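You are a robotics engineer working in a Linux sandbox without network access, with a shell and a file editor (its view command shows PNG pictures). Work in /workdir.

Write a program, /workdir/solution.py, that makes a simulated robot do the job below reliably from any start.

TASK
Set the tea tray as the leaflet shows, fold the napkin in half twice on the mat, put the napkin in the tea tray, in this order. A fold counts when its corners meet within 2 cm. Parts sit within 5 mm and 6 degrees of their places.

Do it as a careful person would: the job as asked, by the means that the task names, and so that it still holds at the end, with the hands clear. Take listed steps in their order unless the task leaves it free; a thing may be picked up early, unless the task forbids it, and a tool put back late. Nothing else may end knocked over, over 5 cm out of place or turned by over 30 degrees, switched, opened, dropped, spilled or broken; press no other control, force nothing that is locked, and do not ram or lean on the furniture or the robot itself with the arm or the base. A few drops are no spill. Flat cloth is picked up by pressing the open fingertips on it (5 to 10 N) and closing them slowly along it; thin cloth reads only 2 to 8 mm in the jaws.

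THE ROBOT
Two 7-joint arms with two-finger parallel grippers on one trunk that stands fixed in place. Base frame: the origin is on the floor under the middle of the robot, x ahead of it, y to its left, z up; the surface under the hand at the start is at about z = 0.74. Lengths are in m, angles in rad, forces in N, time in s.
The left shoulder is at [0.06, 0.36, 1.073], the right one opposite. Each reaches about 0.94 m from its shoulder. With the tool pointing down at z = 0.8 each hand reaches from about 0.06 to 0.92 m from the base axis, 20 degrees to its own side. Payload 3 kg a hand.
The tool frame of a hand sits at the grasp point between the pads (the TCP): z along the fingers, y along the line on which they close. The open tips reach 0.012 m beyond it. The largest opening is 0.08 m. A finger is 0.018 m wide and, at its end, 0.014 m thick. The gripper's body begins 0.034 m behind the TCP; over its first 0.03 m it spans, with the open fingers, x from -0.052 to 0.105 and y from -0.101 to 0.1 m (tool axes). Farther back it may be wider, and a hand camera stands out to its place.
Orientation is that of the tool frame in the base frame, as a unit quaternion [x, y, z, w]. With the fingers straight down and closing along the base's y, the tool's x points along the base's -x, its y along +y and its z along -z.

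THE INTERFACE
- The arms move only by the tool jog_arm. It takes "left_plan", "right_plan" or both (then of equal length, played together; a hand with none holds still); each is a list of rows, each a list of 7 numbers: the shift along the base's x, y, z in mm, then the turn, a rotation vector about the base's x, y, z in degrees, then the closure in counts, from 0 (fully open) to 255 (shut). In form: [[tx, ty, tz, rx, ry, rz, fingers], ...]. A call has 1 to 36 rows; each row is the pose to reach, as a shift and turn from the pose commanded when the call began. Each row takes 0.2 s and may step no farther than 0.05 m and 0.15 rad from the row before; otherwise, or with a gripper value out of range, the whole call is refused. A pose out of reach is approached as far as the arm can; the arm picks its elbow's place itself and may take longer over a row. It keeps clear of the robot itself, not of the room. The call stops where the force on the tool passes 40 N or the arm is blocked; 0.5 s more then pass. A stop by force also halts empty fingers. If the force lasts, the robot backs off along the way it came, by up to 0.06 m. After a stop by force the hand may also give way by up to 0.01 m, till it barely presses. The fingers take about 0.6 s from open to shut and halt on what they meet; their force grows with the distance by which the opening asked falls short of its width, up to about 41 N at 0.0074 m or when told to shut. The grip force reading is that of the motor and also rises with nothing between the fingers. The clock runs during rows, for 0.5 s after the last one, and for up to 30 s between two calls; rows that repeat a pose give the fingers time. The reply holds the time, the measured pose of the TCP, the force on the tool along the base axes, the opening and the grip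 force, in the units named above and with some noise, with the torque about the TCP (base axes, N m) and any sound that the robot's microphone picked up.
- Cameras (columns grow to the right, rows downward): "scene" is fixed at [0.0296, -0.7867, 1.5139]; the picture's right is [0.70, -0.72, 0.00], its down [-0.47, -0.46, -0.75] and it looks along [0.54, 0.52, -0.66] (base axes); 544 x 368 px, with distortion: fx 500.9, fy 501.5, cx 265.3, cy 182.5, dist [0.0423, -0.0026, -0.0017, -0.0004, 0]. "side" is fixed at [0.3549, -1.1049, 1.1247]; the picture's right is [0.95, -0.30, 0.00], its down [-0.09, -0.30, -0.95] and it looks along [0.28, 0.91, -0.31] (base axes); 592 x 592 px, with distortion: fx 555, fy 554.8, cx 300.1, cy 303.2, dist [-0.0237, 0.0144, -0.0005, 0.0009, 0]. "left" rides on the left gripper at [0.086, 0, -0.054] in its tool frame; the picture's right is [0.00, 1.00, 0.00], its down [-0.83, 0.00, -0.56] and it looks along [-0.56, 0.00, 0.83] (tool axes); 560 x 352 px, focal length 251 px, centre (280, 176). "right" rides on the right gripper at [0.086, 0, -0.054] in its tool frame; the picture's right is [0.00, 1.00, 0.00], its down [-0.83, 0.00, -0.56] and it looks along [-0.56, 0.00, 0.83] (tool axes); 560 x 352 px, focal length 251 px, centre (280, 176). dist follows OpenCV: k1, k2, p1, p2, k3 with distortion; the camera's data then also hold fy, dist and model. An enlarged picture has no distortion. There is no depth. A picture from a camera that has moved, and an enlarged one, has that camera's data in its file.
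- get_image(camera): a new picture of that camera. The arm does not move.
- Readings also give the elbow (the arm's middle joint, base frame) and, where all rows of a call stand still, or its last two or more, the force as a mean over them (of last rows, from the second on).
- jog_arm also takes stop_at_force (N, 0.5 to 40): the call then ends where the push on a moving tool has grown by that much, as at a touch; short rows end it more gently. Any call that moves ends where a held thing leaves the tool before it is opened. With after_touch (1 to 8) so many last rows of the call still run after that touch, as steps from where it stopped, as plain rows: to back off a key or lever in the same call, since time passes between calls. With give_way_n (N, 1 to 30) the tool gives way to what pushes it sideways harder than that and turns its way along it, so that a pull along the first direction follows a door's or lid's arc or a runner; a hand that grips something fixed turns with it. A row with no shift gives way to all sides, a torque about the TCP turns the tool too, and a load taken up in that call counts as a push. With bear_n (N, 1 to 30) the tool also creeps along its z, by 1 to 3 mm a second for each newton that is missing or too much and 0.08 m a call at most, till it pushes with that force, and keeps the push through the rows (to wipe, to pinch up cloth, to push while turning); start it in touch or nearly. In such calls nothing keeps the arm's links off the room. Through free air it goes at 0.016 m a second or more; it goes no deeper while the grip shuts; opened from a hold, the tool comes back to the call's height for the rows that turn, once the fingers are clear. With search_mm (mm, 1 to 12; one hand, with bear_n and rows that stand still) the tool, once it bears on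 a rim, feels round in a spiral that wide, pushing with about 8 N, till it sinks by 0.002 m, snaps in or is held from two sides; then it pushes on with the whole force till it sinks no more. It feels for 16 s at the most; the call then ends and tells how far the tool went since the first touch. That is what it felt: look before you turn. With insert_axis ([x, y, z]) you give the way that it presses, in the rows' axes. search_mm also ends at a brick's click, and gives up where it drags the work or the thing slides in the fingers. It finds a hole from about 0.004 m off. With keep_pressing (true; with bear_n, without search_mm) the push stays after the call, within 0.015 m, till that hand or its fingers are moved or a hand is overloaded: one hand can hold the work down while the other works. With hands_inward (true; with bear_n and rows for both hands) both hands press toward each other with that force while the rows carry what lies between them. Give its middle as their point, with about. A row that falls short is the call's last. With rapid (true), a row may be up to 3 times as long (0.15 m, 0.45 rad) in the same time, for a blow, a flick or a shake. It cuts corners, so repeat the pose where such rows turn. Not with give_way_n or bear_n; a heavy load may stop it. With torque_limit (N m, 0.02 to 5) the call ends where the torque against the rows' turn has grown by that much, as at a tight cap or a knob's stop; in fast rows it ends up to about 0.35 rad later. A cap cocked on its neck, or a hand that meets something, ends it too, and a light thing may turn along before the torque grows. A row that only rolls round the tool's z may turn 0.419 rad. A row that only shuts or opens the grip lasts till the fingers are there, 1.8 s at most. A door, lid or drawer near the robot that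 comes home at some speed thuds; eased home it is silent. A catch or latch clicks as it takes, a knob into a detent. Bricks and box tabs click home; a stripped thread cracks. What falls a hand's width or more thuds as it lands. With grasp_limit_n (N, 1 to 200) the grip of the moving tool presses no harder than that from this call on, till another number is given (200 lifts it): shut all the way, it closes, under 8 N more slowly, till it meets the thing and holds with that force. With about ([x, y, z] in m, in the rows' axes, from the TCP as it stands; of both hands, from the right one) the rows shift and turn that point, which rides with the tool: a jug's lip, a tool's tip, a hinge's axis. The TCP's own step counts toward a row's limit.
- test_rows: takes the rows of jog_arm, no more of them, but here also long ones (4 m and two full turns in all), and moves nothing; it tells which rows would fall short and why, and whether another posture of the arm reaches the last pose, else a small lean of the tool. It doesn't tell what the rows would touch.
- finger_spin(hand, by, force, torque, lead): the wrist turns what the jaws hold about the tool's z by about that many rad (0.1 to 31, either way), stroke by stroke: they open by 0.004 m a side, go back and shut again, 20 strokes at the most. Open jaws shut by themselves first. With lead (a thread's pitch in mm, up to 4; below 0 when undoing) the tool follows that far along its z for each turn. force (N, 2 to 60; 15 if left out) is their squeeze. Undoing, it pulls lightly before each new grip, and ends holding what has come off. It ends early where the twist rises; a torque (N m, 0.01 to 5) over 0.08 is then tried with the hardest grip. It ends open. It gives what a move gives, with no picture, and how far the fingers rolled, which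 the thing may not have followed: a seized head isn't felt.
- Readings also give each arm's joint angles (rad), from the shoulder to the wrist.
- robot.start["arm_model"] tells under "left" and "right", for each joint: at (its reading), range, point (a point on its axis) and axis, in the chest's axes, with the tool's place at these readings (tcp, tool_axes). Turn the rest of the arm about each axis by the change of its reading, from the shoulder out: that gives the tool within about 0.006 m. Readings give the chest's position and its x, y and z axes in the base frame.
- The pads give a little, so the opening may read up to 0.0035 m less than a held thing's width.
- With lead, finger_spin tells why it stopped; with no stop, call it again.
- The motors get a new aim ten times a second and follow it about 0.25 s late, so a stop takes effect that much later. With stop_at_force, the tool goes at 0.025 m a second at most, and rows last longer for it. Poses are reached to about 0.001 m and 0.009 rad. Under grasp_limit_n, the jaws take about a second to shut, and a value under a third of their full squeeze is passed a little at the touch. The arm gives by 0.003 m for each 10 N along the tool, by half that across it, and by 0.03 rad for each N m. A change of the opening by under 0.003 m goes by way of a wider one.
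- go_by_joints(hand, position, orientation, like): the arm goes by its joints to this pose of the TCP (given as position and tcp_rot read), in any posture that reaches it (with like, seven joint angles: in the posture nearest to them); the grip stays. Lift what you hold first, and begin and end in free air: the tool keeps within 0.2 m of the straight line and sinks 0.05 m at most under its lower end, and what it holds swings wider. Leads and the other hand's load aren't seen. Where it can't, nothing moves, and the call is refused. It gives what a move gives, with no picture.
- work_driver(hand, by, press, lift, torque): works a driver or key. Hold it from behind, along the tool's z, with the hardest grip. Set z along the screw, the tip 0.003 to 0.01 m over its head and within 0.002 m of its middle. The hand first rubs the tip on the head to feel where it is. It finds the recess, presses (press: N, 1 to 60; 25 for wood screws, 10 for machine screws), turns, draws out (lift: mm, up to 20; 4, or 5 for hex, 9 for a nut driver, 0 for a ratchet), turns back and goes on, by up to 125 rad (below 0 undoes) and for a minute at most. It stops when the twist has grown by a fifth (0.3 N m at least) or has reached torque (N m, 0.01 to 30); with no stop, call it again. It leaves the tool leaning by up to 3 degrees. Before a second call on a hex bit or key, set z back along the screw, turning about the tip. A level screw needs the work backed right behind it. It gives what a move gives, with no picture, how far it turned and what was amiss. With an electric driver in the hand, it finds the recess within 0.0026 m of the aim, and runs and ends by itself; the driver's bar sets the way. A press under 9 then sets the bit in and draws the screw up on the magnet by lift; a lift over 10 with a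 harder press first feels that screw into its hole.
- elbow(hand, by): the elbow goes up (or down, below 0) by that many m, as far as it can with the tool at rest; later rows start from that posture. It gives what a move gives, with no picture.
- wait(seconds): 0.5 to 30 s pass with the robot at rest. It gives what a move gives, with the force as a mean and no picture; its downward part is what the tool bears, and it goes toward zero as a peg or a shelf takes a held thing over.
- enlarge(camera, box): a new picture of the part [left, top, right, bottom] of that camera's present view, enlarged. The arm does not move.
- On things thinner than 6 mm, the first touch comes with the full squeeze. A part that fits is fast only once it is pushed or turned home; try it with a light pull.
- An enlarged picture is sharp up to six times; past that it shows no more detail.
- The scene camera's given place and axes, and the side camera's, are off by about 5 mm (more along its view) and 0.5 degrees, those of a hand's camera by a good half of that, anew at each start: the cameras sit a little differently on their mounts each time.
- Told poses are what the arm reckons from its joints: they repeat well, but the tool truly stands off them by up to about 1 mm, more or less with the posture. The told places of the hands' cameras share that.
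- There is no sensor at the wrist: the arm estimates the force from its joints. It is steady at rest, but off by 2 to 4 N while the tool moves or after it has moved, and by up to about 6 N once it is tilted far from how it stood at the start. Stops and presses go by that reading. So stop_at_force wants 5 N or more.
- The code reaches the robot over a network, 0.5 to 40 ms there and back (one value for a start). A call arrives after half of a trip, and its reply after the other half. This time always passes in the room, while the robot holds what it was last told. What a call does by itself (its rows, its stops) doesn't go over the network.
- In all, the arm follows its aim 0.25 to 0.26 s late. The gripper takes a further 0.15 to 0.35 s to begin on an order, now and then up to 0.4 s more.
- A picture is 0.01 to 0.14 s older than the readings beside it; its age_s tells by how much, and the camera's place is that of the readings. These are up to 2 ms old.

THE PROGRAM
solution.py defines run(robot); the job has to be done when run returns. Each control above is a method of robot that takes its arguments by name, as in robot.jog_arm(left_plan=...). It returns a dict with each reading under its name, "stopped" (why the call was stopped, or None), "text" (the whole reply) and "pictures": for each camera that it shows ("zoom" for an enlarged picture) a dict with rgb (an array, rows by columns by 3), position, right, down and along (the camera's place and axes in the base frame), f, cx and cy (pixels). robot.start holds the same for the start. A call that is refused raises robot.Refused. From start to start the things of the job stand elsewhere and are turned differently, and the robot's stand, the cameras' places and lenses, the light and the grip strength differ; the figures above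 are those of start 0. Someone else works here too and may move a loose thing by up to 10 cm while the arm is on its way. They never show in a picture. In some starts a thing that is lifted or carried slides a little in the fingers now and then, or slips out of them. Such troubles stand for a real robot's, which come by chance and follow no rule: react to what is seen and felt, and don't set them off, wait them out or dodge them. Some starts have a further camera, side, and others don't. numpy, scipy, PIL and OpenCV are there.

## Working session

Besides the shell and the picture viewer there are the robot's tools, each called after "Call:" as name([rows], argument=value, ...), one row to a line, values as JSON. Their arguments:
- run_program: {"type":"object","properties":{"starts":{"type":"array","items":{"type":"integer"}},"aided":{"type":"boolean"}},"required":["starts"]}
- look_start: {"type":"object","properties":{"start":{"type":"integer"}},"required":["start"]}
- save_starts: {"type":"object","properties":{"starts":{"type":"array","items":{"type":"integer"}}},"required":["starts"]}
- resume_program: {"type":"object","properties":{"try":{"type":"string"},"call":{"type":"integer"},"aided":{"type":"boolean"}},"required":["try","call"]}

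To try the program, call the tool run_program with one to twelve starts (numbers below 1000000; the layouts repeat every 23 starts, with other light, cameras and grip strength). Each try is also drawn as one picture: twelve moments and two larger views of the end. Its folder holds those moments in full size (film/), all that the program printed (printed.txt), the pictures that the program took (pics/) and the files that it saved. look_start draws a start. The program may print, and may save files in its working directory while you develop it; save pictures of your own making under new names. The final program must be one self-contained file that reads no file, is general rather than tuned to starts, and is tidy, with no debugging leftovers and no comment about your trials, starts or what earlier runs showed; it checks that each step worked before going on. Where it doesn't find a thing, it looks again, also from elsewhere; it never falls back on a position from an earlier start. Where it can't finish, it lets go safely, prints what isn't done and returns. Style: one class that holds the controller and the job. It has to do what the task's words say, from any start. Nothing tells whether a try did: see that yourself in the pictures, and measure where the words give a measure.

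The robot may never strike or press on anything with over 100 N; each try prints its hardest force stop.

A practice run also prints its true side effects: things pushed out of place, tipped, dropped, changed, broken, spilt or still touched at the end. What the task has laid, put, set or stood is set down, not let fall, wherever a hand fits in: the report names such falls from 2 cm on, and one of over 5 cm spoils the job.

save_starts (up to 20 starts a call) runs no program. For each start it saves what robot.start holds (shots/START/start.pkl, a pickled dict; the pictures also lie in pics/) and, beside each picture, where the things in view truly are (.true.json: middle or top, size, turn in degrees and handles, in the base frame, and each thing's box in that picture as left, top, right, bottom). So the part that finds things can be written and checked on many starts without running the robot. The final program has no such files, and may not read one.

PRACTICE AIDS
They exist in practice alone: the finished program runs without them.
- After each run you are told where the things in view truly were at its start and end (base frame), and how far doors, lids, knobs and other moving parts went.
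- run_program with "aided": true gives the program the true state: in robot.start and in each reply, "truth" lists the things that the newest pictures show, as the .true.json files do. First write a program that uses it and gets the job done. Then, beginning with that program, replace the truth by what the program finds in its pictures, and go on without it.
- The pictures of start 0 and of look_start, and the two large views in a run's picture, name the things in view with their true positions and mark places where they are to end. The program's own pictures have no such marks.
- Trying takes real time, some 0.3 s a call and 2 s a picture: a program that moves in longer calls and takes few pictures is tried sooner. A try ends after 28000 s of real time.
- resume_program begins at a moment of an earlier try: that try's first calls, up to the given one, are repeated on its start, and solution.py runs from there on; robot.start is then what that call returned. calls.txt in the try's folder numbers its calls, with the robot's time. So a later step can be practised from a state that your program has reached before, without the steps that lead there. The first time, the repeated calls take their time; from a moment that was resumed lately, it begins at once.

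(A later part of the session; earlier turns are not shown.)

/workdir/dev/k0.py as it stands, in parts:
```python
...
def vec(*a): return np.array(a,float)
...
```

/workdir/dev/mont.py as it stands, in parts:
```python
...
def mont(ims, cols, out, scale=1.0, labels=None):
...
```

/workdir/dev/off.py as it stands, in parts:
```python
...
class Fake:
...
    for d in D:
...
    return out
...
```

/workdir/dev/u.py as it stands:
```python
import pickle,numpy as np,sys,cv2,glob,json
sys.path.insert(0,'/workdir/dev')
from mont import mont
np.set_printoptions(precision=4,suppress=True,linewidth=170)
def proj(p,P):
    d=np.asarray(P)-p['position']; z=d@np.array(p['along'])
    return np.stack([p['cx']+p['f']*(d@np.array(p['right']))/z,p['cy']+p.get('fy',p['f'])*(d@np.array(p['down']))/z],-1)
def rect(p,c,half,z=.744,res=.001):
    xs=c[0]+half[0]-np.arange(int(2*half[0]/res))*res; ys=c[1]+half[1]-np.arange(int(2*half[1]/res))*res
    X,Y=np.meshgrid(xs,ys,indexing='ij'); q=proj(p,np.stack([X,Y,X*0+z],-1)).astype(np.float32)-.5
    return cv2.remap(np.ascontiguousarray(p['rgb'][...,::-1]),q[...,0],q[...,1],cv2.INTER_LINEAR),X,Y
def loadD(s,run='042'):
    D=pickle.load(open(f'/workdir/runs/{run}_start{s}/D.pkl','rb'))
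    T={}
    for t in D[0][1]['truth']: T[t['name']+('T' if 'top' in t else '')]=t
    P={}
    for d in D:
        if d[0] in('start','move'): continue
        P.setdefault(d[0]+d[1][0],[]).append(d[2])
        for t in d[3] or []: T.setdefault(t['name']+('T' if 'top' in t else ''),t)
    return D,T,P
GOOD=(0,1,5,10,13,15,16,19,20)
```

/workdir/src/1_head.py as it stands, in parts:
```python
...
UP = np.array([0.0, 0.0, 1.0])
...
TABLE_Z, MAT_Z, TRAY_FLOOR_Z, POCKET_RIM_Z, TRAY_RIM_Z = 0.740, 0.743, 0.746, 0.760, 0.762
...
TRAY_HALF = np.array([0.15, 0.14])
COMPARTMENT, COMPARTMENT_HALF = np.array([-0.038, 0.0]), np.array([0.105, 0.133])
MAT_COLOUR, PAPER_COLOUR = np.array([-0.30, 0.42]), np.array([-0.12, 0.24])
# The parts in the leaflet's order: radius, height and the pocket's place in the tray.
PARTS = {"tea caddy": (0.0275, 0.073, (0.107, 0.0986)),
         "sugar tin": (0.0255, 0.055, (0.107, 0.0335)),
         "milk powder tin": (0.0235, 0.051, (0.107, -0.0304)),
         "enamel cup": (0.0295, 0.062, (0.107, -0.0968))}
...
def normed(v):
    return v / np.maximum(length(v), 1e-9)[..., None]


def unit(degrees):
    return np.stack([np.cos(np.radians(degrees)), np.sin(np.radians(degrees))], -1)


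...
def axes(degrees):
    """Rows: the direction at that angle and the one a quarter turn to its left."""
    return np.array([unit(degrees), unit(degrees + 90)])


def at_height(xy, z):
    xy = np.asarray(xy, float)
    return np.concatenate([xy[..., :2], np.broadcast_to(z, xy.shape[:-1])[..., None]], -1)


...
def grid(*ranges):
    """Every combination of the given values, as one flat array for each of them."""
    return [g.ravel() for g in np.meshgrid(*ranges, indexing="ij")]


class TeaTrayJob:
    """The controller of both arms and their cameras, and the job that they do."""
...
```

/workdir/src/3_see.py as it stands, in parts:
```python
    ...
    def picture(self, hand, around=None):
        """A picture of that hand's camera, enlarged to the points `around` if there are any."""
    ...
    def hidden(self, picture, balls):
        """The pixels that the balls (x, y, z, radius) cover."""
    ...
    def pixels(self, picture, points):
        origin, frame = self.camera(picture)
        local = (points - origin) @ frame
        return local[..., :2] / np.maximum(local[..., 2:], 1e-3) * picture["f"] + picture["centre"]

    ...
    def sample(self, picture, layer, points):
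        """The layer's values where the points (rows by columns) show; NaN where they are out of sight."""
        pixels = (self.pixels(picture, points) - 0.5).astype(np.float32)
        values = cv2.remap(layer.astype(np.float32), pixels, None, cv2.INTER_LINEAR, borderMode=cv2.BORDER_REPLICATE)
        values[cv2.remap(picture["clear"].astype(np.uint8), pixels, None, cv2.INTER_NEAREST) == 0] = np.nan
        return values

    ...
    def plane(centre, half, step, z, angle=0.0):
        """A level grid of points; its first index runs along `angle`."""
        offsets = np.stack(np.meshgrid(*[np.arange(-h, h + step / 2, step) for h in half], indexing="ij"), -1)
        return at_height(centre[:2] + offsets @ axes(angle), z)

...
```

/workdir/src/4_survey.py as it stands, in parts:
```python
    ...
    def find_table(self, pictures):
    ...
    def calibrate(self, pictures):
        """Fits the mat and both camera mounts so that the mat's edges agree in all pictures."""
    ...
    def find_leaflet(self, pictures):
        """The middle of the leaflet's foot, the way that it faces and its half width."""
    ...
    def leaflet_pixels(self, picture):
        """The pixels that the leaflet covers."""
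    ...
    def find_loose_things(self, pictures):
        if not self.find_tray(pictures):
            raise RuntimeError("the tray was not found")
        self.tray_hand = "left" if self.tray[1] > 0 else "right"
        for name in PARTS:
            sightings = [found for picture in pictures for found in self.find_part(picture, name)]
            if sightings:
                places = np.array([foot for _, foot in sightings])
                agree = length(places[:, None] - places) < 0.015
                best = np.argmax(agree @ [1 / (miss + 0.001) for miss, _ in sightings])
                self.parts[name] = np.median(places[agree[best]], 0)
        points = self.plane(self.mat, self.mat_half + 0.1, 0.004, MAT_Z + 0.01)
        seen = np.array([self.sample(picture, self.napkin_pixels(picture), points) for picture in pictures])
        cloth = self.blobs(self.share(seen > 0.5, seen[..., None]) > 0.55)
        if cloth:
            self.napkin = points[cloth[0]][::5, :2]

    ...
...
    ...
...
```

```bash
            best = places[np.argmax(found)]
        return found.max(), best

    def pocket(self, name):
        return self.tray[:2] + vec(*PARTS[name][2]) @ axes(self.tray[2])

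    def find_part(self, picture, name):
        """The places where the picture shows that part standing upright: (misfit, foot), the best first."""
        radius, height, _ = PARTS[name]
        red, blue, light = np.moveaxis(picture["colour"], -1, 0)
        mask = {"tea caddy": (red < -0.4) & (blue < 0.13),
                "sugar tin": (blue < -0.6) & (red < 0.3),
                "milk powder tin": (abs(red + 0.1) < 0.095) & (abs(blue - 0.235) < 0.105),
                "enamel cup": (red > 0.42)}[name] & picture["clear"]
        mask &= ~self.leaflet_pixels(picture) | (self.in_front(picture, name))
        scale = picture["f"] / (picture["position"][2] - TABLE_Z)
        mask = self.morph(self.morph(mask, cv2.MORPH_OPEN, np.ceil(0.002 * scale)), cv2.MORPH_CLOSE, np.ceil(0.002 * scale))
        unseen = self.morph(np.pad(~picture["clear"], 1, constant_values=True), cv2.MORPH_DILATE, 2)[1:-1, 1:-1]
        ring, directions, sightings = radius * unit(np.arange(0, 360, 7.5)), unit(np.arange(0, 360, 10)), []
        for blob in self.blobs(mask, 0.8 * (radius * scale) ** 2)[:8]:
            hull = cv2.convexHull(np.argwhere(blob)[:, ::-1].astype(np.int32))[:, 0]
            farthest = hull[np.argmax(hull @ directions.T, 0)]
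            good = ~unseen[farthest[:, 1], farthest[:, 0]]
            extent = ((farthest + 0.5) * directions).sum(1) + 0.5
            guess = self.on_plane(picture, (hull.min(0) + hull.max(0)) / 2, TABLE_Z + height / 2)
            if good.mean() < 0.6 or (guess < self.table[0]).any() or (guess > self.table[1]).any():
                continue
            floor, lowest = self.ground(guess)

            def misses(values):
                body = np.r_[at_height(values[:2] + ring, lowest), at_height(values[:2] + ring, floor + height)]
                return ((self.pixels(picture, body) @ directions.T).max(0) - extent)[good] / scale + values[2]

            fit = optimize.least_squares(misses, [*guess, 0], loss="cauchy", f_scale=0.001, x_scale=0.001,
                                         bounds=([-2, -2, -0.002], [2, 2, 0.002]))
            miss = np.percentile(abs(fit.fun), 75)
            if miss < 0.003 + 0.5 / scale:
                sightings.append((miss, at_height(fit.x, floor)))
        return sorted(sightings, key=lambda sighting: sighting[0])

    def in_front(self, picture, name):
        """The pixels around the place where the part was last seen."""
        if name not in self.parts:
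            return False
        return self.hidden(picture, np.array([[*(self.parts[name] + UP * PARTS[name][1] / 2), 0.052]]))

    def ground(self, xy):
        """The height on which a part stands there, and the height from which it can be seen."""
        if self.tray is not None and (abs((xy - self.tray[:2]) @ axes(self.tray[2]).T) < TRAY_HALF).all():
            return TRAY_FLOOR_Z, POCKET_RIM_Z
        on_mat = (abs((xy - self.mat[:2]) @ axes(self.mat[2]).T) < self.mat_half + 0.005).all()
        return (MAT_Z, MAT_Z) if on_mat else (TABLE_Z, TABLE_Z)

E
cat > dev/off.py <<'E'
import sys; sys.path.insert(0,'/workdir/dev')
from u import *
import time
def build(files=None):
    src=''.join(open(f).read() for f in sorted(glob.glob('/workdir/src/[0-8]*.py')))
    G={}; exec(compile(src,'sol','exec'),G); return G
G=build(); globals().update({k:v for k,v in G.items() if not k.startswith('__')})
class Fake:
    def __init__(s,start): s.start=start
def pics(J,D,names):
    out=[]; aims=None
    for d in D:
        if d[0]=='move': aims=d[1]
        if d[0] in names and d[1] in HANDS:
            J.now.update(d[4]); J.aim={h:aims[h].copy() for h in HANDS}; p=J.develop(d[1],d[2]); p['name']=d[0]+d[1][0]; out.append(p)
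    return out
def bgr(p): return np.ascontiguousarray(p['rgb'][...,::-1].astype(np.uint8))
E
cat > dev/t_survey.py <<'E'
from off import *
ims=[]
for s in GOOD:
    D,T,P=loadD(s); J=TeaTrayJob(Fake(D[0][1])); t=time.time()
    ps=pics(J,D,('s1','s2','c1','c2'))
    J.find_table(ps[:4]); m0=np.r_[J.mat,J.mat_half]; J.calibrate(ps); J.find_leaflet(ps); J.find_loose_things(ps)
    L=T['tea tray leaflet']; c=J.leaflet[:2]-.0965*unit(J.leaflet[2])
    print(s,f'{time.time()-t:.1f}s table',J.table.ravel().round(3),'wall',round(J.wall-J.mat[1],3),'mat',np.r_[J.mat,J.mat_half].round(3),'leaf',(c-L['centre'][:2]).round(3),round(wrap(J.leaflet[2]-L['yaw']+90),1),J.leaflet[3].round(3),'tray',(J.tray[:2]-T['tea tray']['centre'][:2]).round(4),wrap(J.tray[2]-T['tea tray']['yaw']).round(1))
    print('    ',[((J.parts[n][:2]-T[n]['centre'][:2])*1000).round(1).tolist() if n in J.parts else None for n in PARTS])
    o=[];tr=[]
    for k,p in enumerate(pics(J,D,('t2',))):
        if p['hand']==J.tray_hand:
            sc,pl=J.fit_tray(p,J.tray,.01,3); tr.append((round(sc,2),*((pl[:2]+.107*unit(pl[2])-T['tea tray']['centre'][:2]-.107*unit(T['tea tray']['yaw']))*1000).round(1).tolist())); continue
        n=list(PARTS)[k//2]; f=J.find_part(p,n); o.append([(round(m*1000,1),*((x[:2]-T[n]['centre'][:2])*1000).round(1).tolist()) for m,x in f])
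    print('    ',str(o).replace('np.float64','')); print('    ',str(tr).replace('np.float32',''))
    if s in(0,13,20):
      for p in ps[:2]+ps[4:6]:
        im=bgr(p); 
        for m,c in((~p['clear'],(255,0,0)),(J.leaflet_pixels(p),(0,255,255)),(J.napkin_pixels(p),(0,255,0))): cv2.drawContours(im,cv2.findContours(m.astype(np.uint8),cv2.RETR_LIST,cv2.CHAIN_APPROX_NONE)[0],-1,c,1)
        ims.append(im)
mont(ims,4,'/workdir/dev/a.png',.85)
E
cd dev; python3 t_survey.py
```

```text
0 2.1s table [ 0.35  -0.668  1.062  0.528] wall 0.509 mat [ 0.57   0.044 -0.193  0.185  0.25 ] leaf [ 0.002 -0.003] -0.5 0.21 tray [-0.0013 -0.0007] -0.6
     [[2.3, 0.0], [1.7, 0.1], [0.1, -0.2], [3.1, 5.0]]
     [[((0.4), 0.9, -1.4)], [((0.5), 1.5, -0.6)], [((0.8), 1.3, -1.5)], []]
     [(np.float64(0.78), -1.0, -1.6), (np.float64(0.78), -0.8, -2.1), (np.float64(0.76), -1.1, -2.0), (np.float64(0.72), -1.0, -2.5)]
1 2.0s table [ 0.242 -0.532  0.946  0.664] wall -0.425 mat [ 0.729 -0.132 -0.013  0.184  0.336] leaf [-0.001 -0.001] 0.5 0.21 tray [-0.0006 -0.0013] 0.2
     [[1.9, -2.2], [-1.1, 1.9], [-0.3, -0.7], [0.3, -0.7]]
     [[((1.9), -2.4, -1.2)], [((0.7), -2.3, -0.8)], [], []]
     [(np.float64(0.8), 0.4, -1.3), (np.float64(0.8), 0.1, -0.7), (np.float64(0.79), 0.0, -1.0), (np.float64(0.78), -0.0, -0.6)]
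5 1.8s table [ 0.25  -0.532  0.95   0.664] wall 0.666 mat [0.702 0.023 0.078 0.157 0.182] leaf [ 0. -0.] 0.0 0.211 tray [ 0.0006 -0.0003] -0.1
     [[0.3, -1.1], [2.1, -0.4], [9.6, -5.8], [0.1, -4.0]]
     [[((0.7), -0.3, -0.9)], [((0.5), 0.7, -0.5)], [], []]
     [(np.float64(0.71), -0.4, 0.9), (np.float64(0.71), -0.7, 1.3), (np.float64(0.66), -0.7, 1.5), (np.float64(0.67), -0.3, 1.9)]
10 1.7s table [ 0.446 -0.664  1.166  0.528] wall 0.508 mat [0.67  0.045 0.072 0.184 0.249] leaf [ 0.002 -0.003] 0.5 0.21 tray [0.0007 0.003 ] -0.2
     [[0.4, 2.0], [0.4, -0.3], [-1.4, -0.4], None]
     [[((0.4), 0.1, -2.5)], [((0.3), 1.3, -1.8)], [((1.1), 1.4, -1.8)], []]
     [(np.float64(0.79), 0.3, 1.3), (np.float64(0.83), 0.1, 1.3), (np.float64(0.78), 0.2, 1.6), (np.float64(0.78), -0.1, 1.3)]
13 2.0s table [ 0.298 -0.624  1.002  0.572] wall -2.589 mat [0.773 1.94  0.156 0.184 2.333] leaf [ 0.001 -0.   ] 0.5 0.21 tray [-0.001 -0.004] -0.2
     [[0.1, 0.2], [-0.6, 1.4], [5.8, -0.0], [-1.9, -4.6]]
     [[((0.8), -0.7, 1.5)], [((0.6), -0.2, 0.8)], [], []]
     [(np.float64(0.61), -0.0, -1.2), (np.float64(0.54), 0.1, -2.0), (np.float64(0.59), -2.0, 0.3), (np.float64(0.59), -1.6, 0.2)]
15 2.1s table [ 0.346 -0.668  1.062  0.528] wall 0.508 mat [0.57  0.045 0.113 0.185 0.25 ] leaf [0.002 0.   ] 0.5 0.21 tray [0.0013 0.0007] 0.6
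     [[1.2, -1.5], [-1.5, 0.2], [-2.5, -0.6], [-0.5, 2.5]]
     [[((0.4), 1.4, -2.1)], [((0.5), 0.2, 0.1)], [((2.3), 1.2, -0.6)], []]
     [(np.float64(0.93), 0.5, -0.0), (np.float64(0.91), 0.4, 0.1), (np.float64(0.87), 0.1, -0.3), (np.float64(0.88), 0.4, -0.6)]Traceback (most recent call last):
  File "/workdir/dev/t_survey.py", line 6, in <module>
    J.find_table(ps[:4]); m0=np.r_[J.mat,J.mat_half]; J.calibrate(ps); J.find_leaflet(ps); J.find_loose_things(ps)
                                                                                           ~~~~~~~~~~~~~~~~~~~^^^^
  File "sol", line 563, in find_loose_things
  File "sol", line 377, in sample
cv2.error: OpenCV(4.12.0) /io/opencv/modules/imgproc/src/imgwarp.cpp:1703: error: (-215:Assertion failed) !_map1.empty() in function 'remap'
```

View /workdir/dev/a.png

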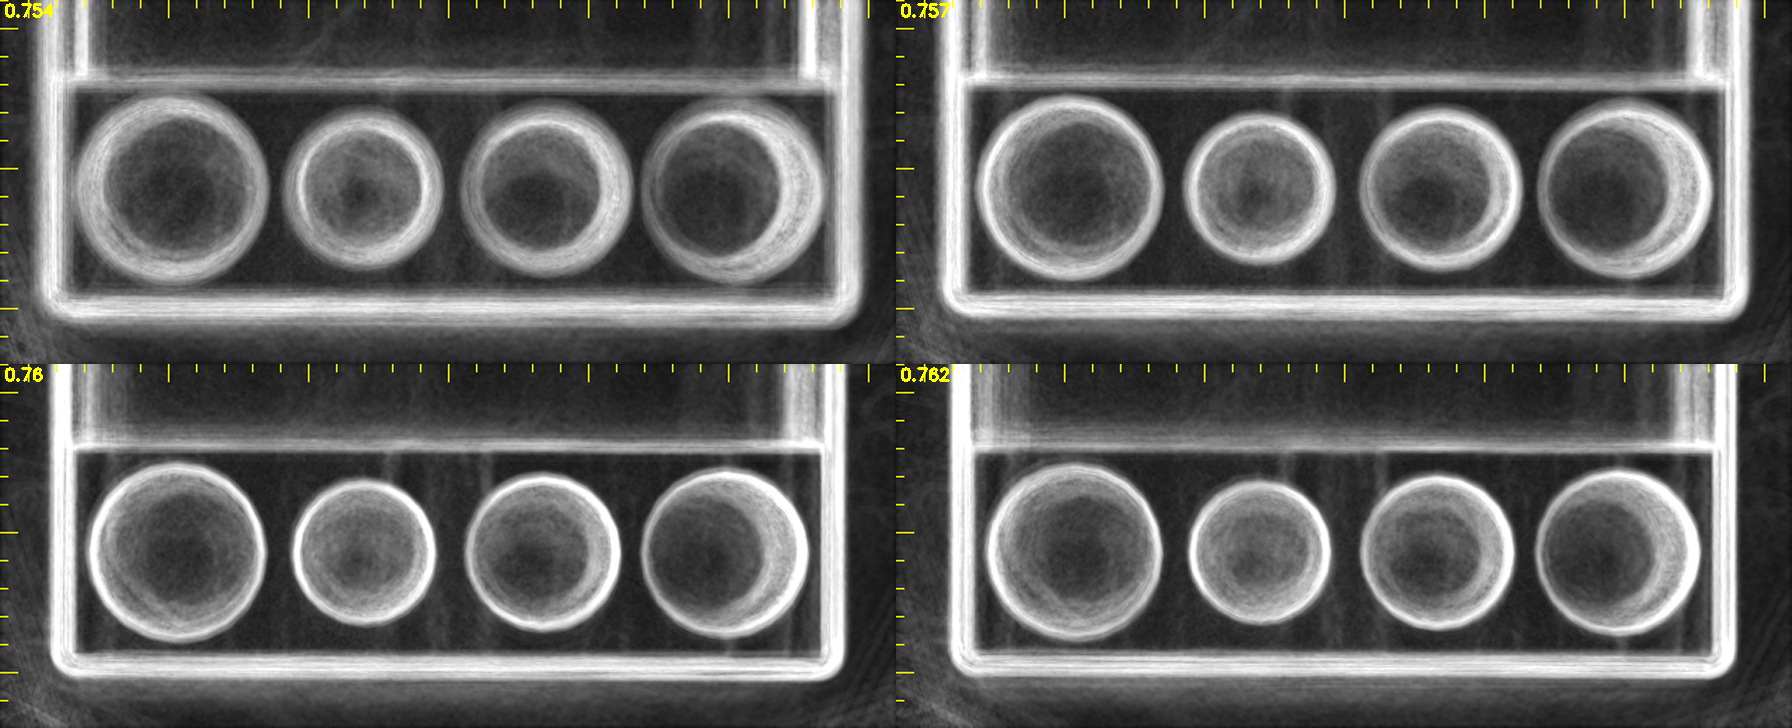

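```bash
cd /workdir/dev; cat > t2.py <<'E'
from off import *
ims=[]
def cm(c): return cv2.applyColorMap(np.clip(128+np.nan_to_num(c)*200,0,255).astype(np.uint8),cv2.COLORMAP_TURBO)
for s in (1,13):
    D,T,P=loadD(s); J=TeaTrayJob(Fake(D[0][1]))
    ps=pics(J,D,('s1','s2','c1','c2'))
    m=T['matT']['top']; pts=J.plane(vec(*m),(.17,.24),.02,.743)
    for p in ps:
        c=J.sample(p,p['colour'],pts).reshape(-1,3); c=c[c[:,0]<-.1]; print(s,p['name'],np.percentile(c,(10,50,90),axis=0)[:,:2].T.round(2).tolist() if len(c) else None)
    t=[p for p in pics(J,D,('t2',)) if p['hand']=='right']
    for p in t[2:]: ims+=[bgr(p),cm(p['colour'][...,0]),cm(p['colour'][...,1])]
mont(ims,6,'/workdir/dev/a.png',.58)
E
python3 t2.py
```

```text
1 s1l [[-0.28, -0.25, -0.2], [0.29, 0.33, 0.35]]
1 s1r [[-0.29, -0.26, -0.21], [0.33, 0.35, 0.37]]
1 s2l [[-0.3, -0.26, -0.24], [0.31, 0.33, 0.36]]
1 s2r [[-0.3, -0.28, -0.26], [0.35, 0.36, 0.37]]
1 c1l [[-0.31, -0.27, -0.23], [0.31, 0.34, 0.36]]
1 c1r [[-0.31, -0.28, -0.24], [0.35, 0.36, 0.38]]
1 c2l [[-0.31, -0.28, -0.24], [0.32, 0.35, 0.37]]
1 c2r [[-0.31, -0.29, -0.25], [0.35, 0.37, 0.38]]
13 s1l [[-0.26, -0.24, -0.21], [0.31, 0.33, 0.35]]
13 s1r [[-0.28, -0.25, -0.22], [0.35, 0.38, 0.39]]
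13 s2l [[-0.28, -0.25, -0.23], [0.32, 0.34, 0.36]]
13 s2r [[-0.29, -0.28, -0.26], [0.37, 0.39, 0.4]]
13 c1l [[-0.3, -0.26, -0.22], [0.31, 0.35, 0.37]]
13 c1r [[-0.3, -0.28, -0.24], [0.37, 0.39, 0.4]]
13 c2l [[-0.3, -0.29, -0.24], [0.33, 0.36, 0.37]]
13 c2r [[-0.3, -0.29, -0.26], [0.38, 0.39, 0.41]]
```

View /workdir/dev/a.png

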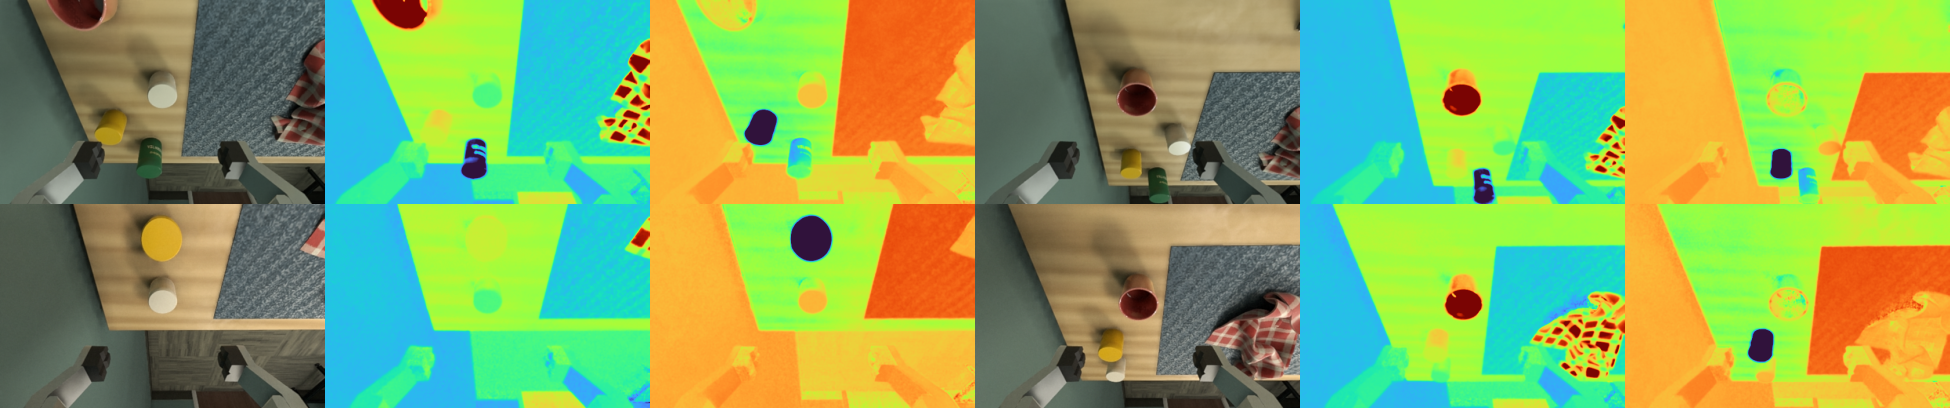

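```bash
cd /workdir; python3 - <<'E'
s=open('src/4_survey.py').read()
a=s.index('    def find_part('); b=s.index('    def ground(')
s=s[:a]+'''    def find_part(self, picture, name):
        """Where the picture shows that part standing upright, found by its round top: (score, foot) or None."""
        radius, height, _ = PARTS[name]
        red, blue, _ = np.moveaxis(picture["colour"], -1, 0)
        mask = {"tea caddy": (red < -0.4) & (blue < 0.13),
                "sugar tin": (blue < -0.6) & (red < 0.3),
                "milk powder tin": (abs(red + 0.1) < 0.095) & (abs(blue - 0.235) < 0.115),
                "enamel cup": red > 0.25}[name]
        printed = self.leaflet_pixels(picture)
        if name in self.parts:
            printed &= ~self.hidden(picture, np.array([[*(self.parts[name] + UP * height), radius + 0.01]]))
        points = self.plane(self.table.mean(0), (self.table[1] - self.table[0]) / 2, 0.0025, MAT_Z + height)
        filled = np.nan_to_num(self.sample(picture, mask & ~printed, points))
        disc = cv2.getStructuringElement(cv2.MORPH_ELLIPSE, (2 * int(radius / 0.0025) - 3,) * 2)
        places = points[cv2.filter2D(filled, -1, disc / disc.sum()) > 0.86][:, :2]
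        if not len(places):
            return None
        scale = picture["f"] / (picture["position"][2] - MAT_Z - height)
        logs = cv2.GaussianBlur(np.log(picture["rgb"] + 4), (0, 0), max(0.6, 0.0006 * scale))
        ring, gap = unit(np.arange(0, 360, 7.5)), max(0.001, 1 / scale)

        def scores(places, z):
            outer, inner, around = (at_height(places[:, None] + (radius + by) * ring, z) for by in (gap, -gap, 0.005))
            steps = np.tanh(abs(self.sample(picture, logs, outer) - self.sample(picture, logs, inner)).max(-1) / 0.25)
            behind = normed(places - picture["position"][:2]) @ ring.T > 0.1
            spill = np.nan_to_num(self.sample(picture, mask, around)) * behind
            return np.nansum(steps - 0.7 * spill, 1) / np.maximum(np.isfinite(steps).sum(1), 36)

        places = places[::1 + len(places) // 20000]
        best = places[np.argmax(scores(places, MAT_Z + height))]
        floor = self.ground(best)
        for reach in (0.005, 0.0012):
            places = best + np.stack(grid(*[np.linspace(-reach, reach, 11)] * 2), -1)
            found = scores(places, floor + height)
            best = places[np.argmax(found)]
        return (found.max(), at_height(best, floor)) if found.max() > 0.4 else None

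'''+'''    def ground(self, xy):
        """The height on which a part stands at that place."""
        if self.tray is not None and (abs((xy - self.tray[:2]) @ axes(self.tray[2]).T) < TRAY_HALF).all():
            return TRAY_FLOOR_Z
        return MAT_Z if (abs((xy - self.mat[:2]) @ axes(self.mat[2]).T) < self.mat_half).all() else TABLE_Z

'''
s=s.replace('''[found for picture in pictures for found in self.find_part(picture, name)]''','''list(filter(None, (self.find_part(picture, name) for picture in pictures)))''').replace("[1 / (miss + 0.001) for miss, _ in sightings]","[score for score, _ in sightings]")
open('src/4_survey.py','w').write(s)
s=open('src/1_head.py').read().replace("np.array([-0.30, 0.42]), np.array([-0.12, 0.24])","np.array([-0.28, 0.38]), np.array([-0.12, 0.22])"); open('src/1_head.py','w').write(s)
s=open('dev/t_survey.py').read().replace("o.append([(round(m*1000,1),*((x[:2]-T[n]['centre'][:2])*1000).round(1).tolist()) for m,x in f])","o.append(f and (round(float(f[0]),2),*((f[1][:2]-T[n]['centre'][:2])*1000).round(1).tolist()))").replace("round(sc,2)","round(float(sc),2)")
open('dev/t_survey.py','w').write(s)
E
cd dev; python3 t_survey.py
```

```text
0 2.2s table [ 0.35  -0.668  1.062  0.528] wall 0.509 mat [ 0.57   0.044 -0.2    0.185  0.25 ] leaf [ 0.002 -0.003] -0.5 0.21 tray [-0.0016 -0.0007] -0.6
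     [[-0.3, -4.6], [-0.6, -1.4], [0.1, -1.9], [1.3, -1.7]]
     [(0.81, -2.7, -1.3), (0.82, 0.0, -0.0), (0.79, -0.5, -1.5), (0.93, -1.8, -0.7)]
     [(0.78, -1.0, -1.5), (0.78, -0.8, -2.0), (0.76, -1.1, -2.1), (0.73, -1.1, -2.4)]
1 2.1s table [ 0.242 -0.532  0.946  0.664] wall -0.511 mat [ 0.729 -0.046 -0.063  0.184  0.249] leaf [-0.001 -0.001] 0.5 0.21 tray [-0.0006 -0.001 ] 0.1
     [[-1.3, 0.0], [-1.9, 0.8], [-1.0, 0.7], [-0.8, -2.0]]
     [(0.78, -2.8, 0.0), (0.8, -2.5, 0.5), (0.75, -0.8, 0.7), (0.89, -1.0, -0.2)]
     [(0.8, 0.8, -1.3), (0.82, 0.7, -1.0), (0.81, 0.4, -1.3), (0.81, 0.3, -1.3)]
5 2.1s table [ 0.25  -0.532  0.95   0.664] wall -0.512 mat [ 0.731 -0.045  0.18   0.185  0.251] leaf [0. 0.] 0.5 0.21 tray [0. 0.] 0.1
     [[0.5, 1.2], [-0.8, 0.3], [3.3, 1.5], [1.6, -0.5]]
     [(0.84, -3.3, -0.5), (0.82, -1.8, 0.2), (0.53, -0.0, -0.8), (0.98, -0.3, -0.8)]
     [(0.74, 0.3, 0.6), (0.75, 0.3, 0.9), (0.76, -0.0, 0.7), (0.73, -0.3, 0.9)]
10 2.1s table [ 0.446 -0.664  1.166  0.528] wall 0.508 mat [0.67  0.045 0.064 0.184 0.249] leaf [ 0.002 -0.003] 0.5 0.21 tray [0.0007 0.003 ] -0.3
     [[-5.2, -4.3], [-2.0, -2.3], [-1.5, -2.2], [-1.1, -1.6]]
     [(0.82, -3.3, -2.5), (0.81, -2.0, -2.3), (0.77, -0.8, -1.8), (0.91, -1.5, -2.0)]
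     [(0.79, 0.5, 1.3), (0.83, 0.6, 1.7), (0.8, 0.2, 2.0), (0.8, -0.3, 1.7)]
13 2.2s table [ 0.298 -0.624  1.002  0.572] wall -0.505 mat [ 0.779 -0.144  0.101  0.184  0.249] leaf [-0.001 -0.   ] 0.5 0.21 tray [-0.0013 -0.001 ] 0.0
     [[-0.3, 2.5], [-2.1, 3.6], [-0.9, 1.2], [-1.6, 1.1]]
     [(0.85, -3.7, 1.0), (0.82, -3.0, 0.3), (0.73, -1.0, 1.8), (0.89, -1.7, 0.5)]
     [(0.81, -1.2, -0.9), (0.8, -1.1, -0.8), (0.76, -1.2, -0.6), (0.81, -0.6, -0.6)]
15 2.0s table [ 0.346 -0.668  1.062  0.528] wall 0.508 mat [0.57  0.045 0.115 0.185 0.25 ] leaf [0.001 0.001] 1.0 0.21 tray [0.001  0.0003] 0.5
     [[-2.2, -0.6], [-1.6, -0.6], [-1.2, -1.5], [0.8, -1.0]]
     [(0.74, -2.0, -1.0), (0.89, -3.2, -0.0), (0.81, -0.8, -0.7), (0.93, -1.2, 0.2)]
     [(0.93, 0.8, -0.3), (0.92, 0.5, -0.0), (0.87, 0.5, -0.4), (0.88, 0.8, -0.6)]
16 2.3s table [ 0.254 -0.532  0.954  0.672] wall -0.511 mat [ 0.729 -0.046 -0.149  0.184  0.249] leaf [0.    0.004] 0.5 0.21 tray [ 0.0017 -0.0013] -0.7
     [[-0.7, 0.7], [-1.0, 3.0], [0.3, 1.2], [-2.3, 0.1]]
     [(0.75, -3.7, 0.5), (0.86, -2.5, 0.8), (0.73, -2.0, 1.8), (0.89, -3.0, 1.2)]
     [(0.73, 0.2, -0.3), (0.67, -0.2, 0.2), (0.68, 0.4, -0.5), (0.75, -0.1, -0.7)]
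19 2.3s table [ 0.246 -0.676  0.954  0.52 ] wall -0.507 mat [ 0.73  -0.194 -0.02   0.185  0.249] leaf [-0.     0.001] 0.0 0.21 tray [0.0003 0.    ] -0.2
     [[-0.2, 3.9], [-2.9, 0.3], [-1.7, 3.8], [-3.5, 4.5]]
     [(0.84, -2.5, 0.3), (0.89, -3.0, -0.5), (0.85, 0.0, 1.5), (0.89, -1.0, -0.2)]
     [(0.9, -0.1, -1.3), (0.88, 0.2, -1.2), (0.86, -0.3, -0.5), (0.88, -0.5, -0.6)]
20 2.2s table [ 0.246 -0.676  0.962  0.52 ] wall -0.505 mat [ 0.73  -0.196 -0.074  0.185  0.249] leaf [-0.    -0.001] 0.0 0.21 tray [ 0.0003 -0.0007] 0.2
     [[-0.7, 1.0], [-36.2, 16.0], [0.5, 0.7], [0.1, 1.6]]
     [(0.83, -4.5, 0.5), (0.91, -0.5, -0.3), (0.87, -1.7, 1.3), (0.9, -2.5, -0.0)]
     [(0.91, 4.3, 1.4), (0.93, 1.2, 0.8), (0.89, 0.9, 0.5), (0.76, 0.1, 2.4)]
```

View /workdir/dev/a.png

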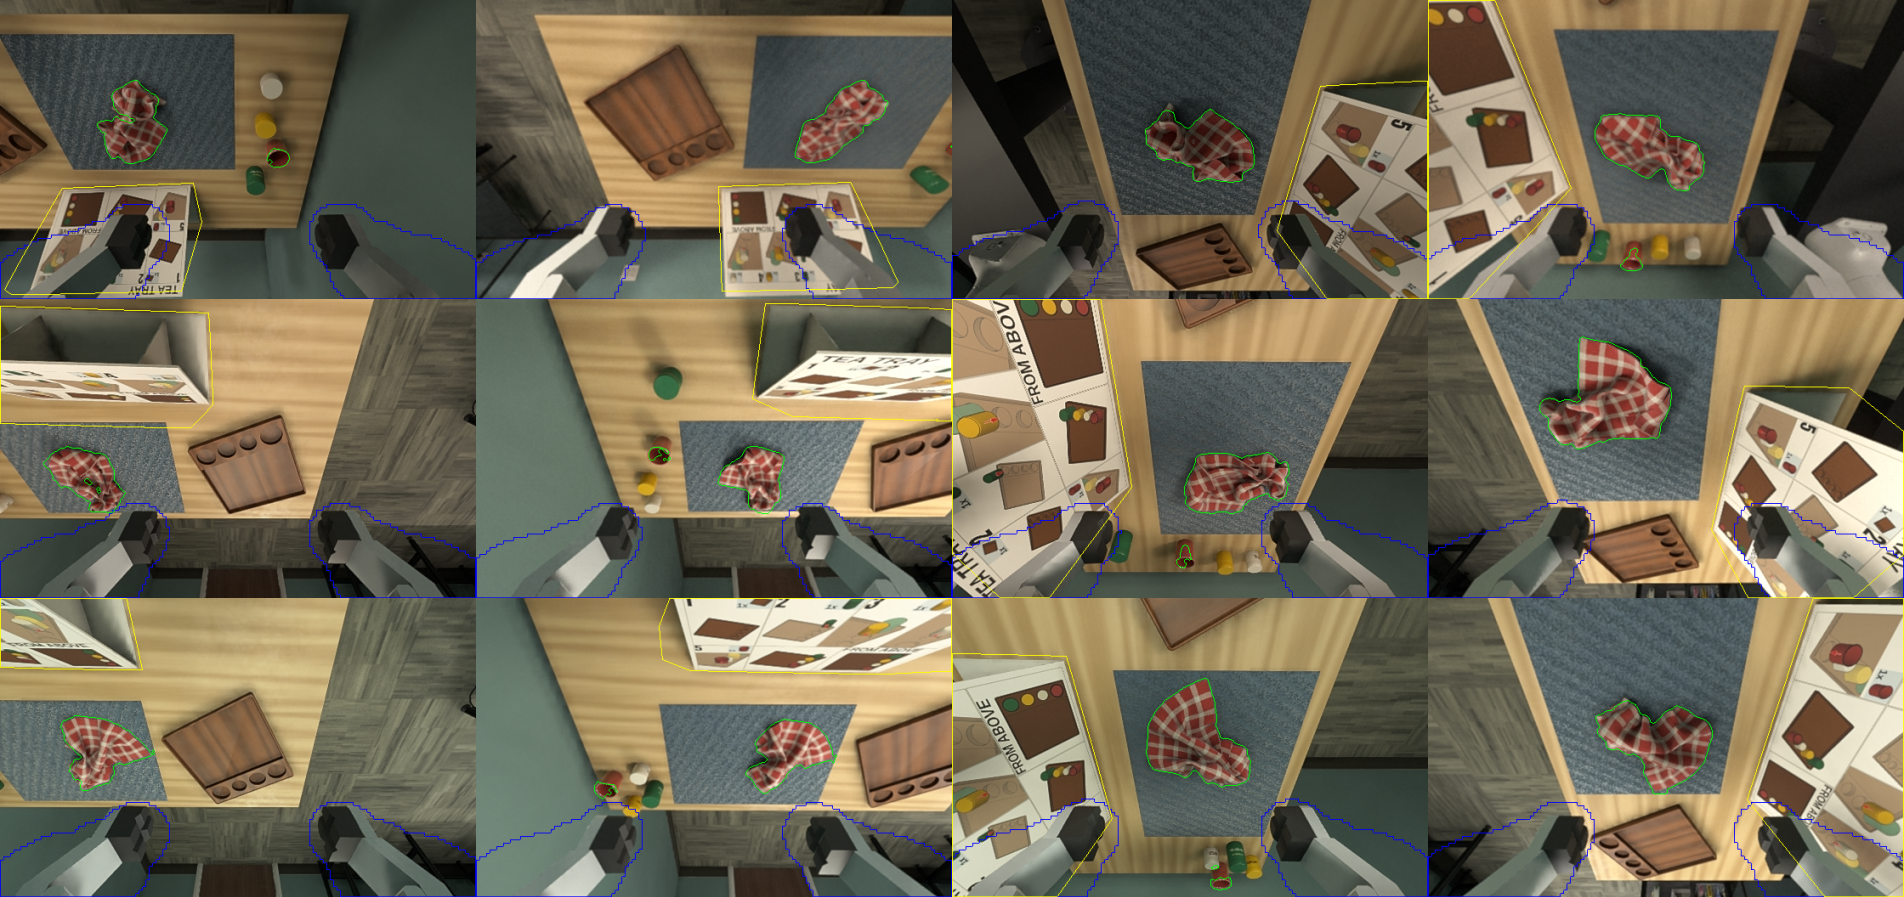

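```bash
cd /workdir/dev; cat > t2.py <<'E'
from off import *
ims=[]; Js={}
for s in (0,15,19,13):
    D,T,P=loadD(s); J=TeaTrayJob(Fake(D[0][1]))
    ps=pics(J,D,('s1','s2','c1','c2')); J.find_table(ps[:4]); J.calibrate(ps); J.find_leaflet(ps)
    h='left' if T['tea caddy']['centre'][1]>0 else 'right'
    t=[p for p in pics(J,D,('t2',)) if p['hand']==h]
    if s in(0,19):
      for n,p in zip(PARTS,t):
        pts=J.plane(vec(*T[n]['centre']),(.045,.045),.0003,.74+PARTS[n][1]); im=np.nan_to_num(J.sample(p,p['rgb'],pts))[...,::-1].astype(np.uint8).copy()
        for a in range(0,360,15): cv2.circle(im,tuple((150+PARTS[n][0]/.0003*unit(a)).round().astype(int).tolist()),1,(255,255,0),-1)
        ims.append(im)
    if s in(13,15):
      for p in (ps[0],ps[3] if s==13 else ps[5]):
        im=bgr(p)
        for sl,c in((22,(255,0,0)),(26,(0,255,0)),(30,(0,0,255))):
            for sd in(-1,1):
                q=J.pixels(p,np.array([at_height(J.leaflet[:2]+vec(f,sd*.21)@axes(J.leaflet[2]),z) for f,z in((0,.74),(-.265*np.tan(np.radians(sl)),1.005))])).astype(int); cv2.line(im,tuple(q[0].tolist()),tuple(q[1].tolist()),c,1)
        Js.setdefault(0,[]).append(im)
mont(ims,8,'/workdir/dev/a.png',.8); mont(Js[0],4,'/workdir/dev/b.png',.86)
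cv2.imwrite('/workdir/dev/a.png',np.vstack([cv2.imread('/workdir/dev/a.png')[:,:1920],cv2.imread('/workdir/dev/b.png')[:,:1920]]))
E
python3 t2.py
```

```text
(no output)
```

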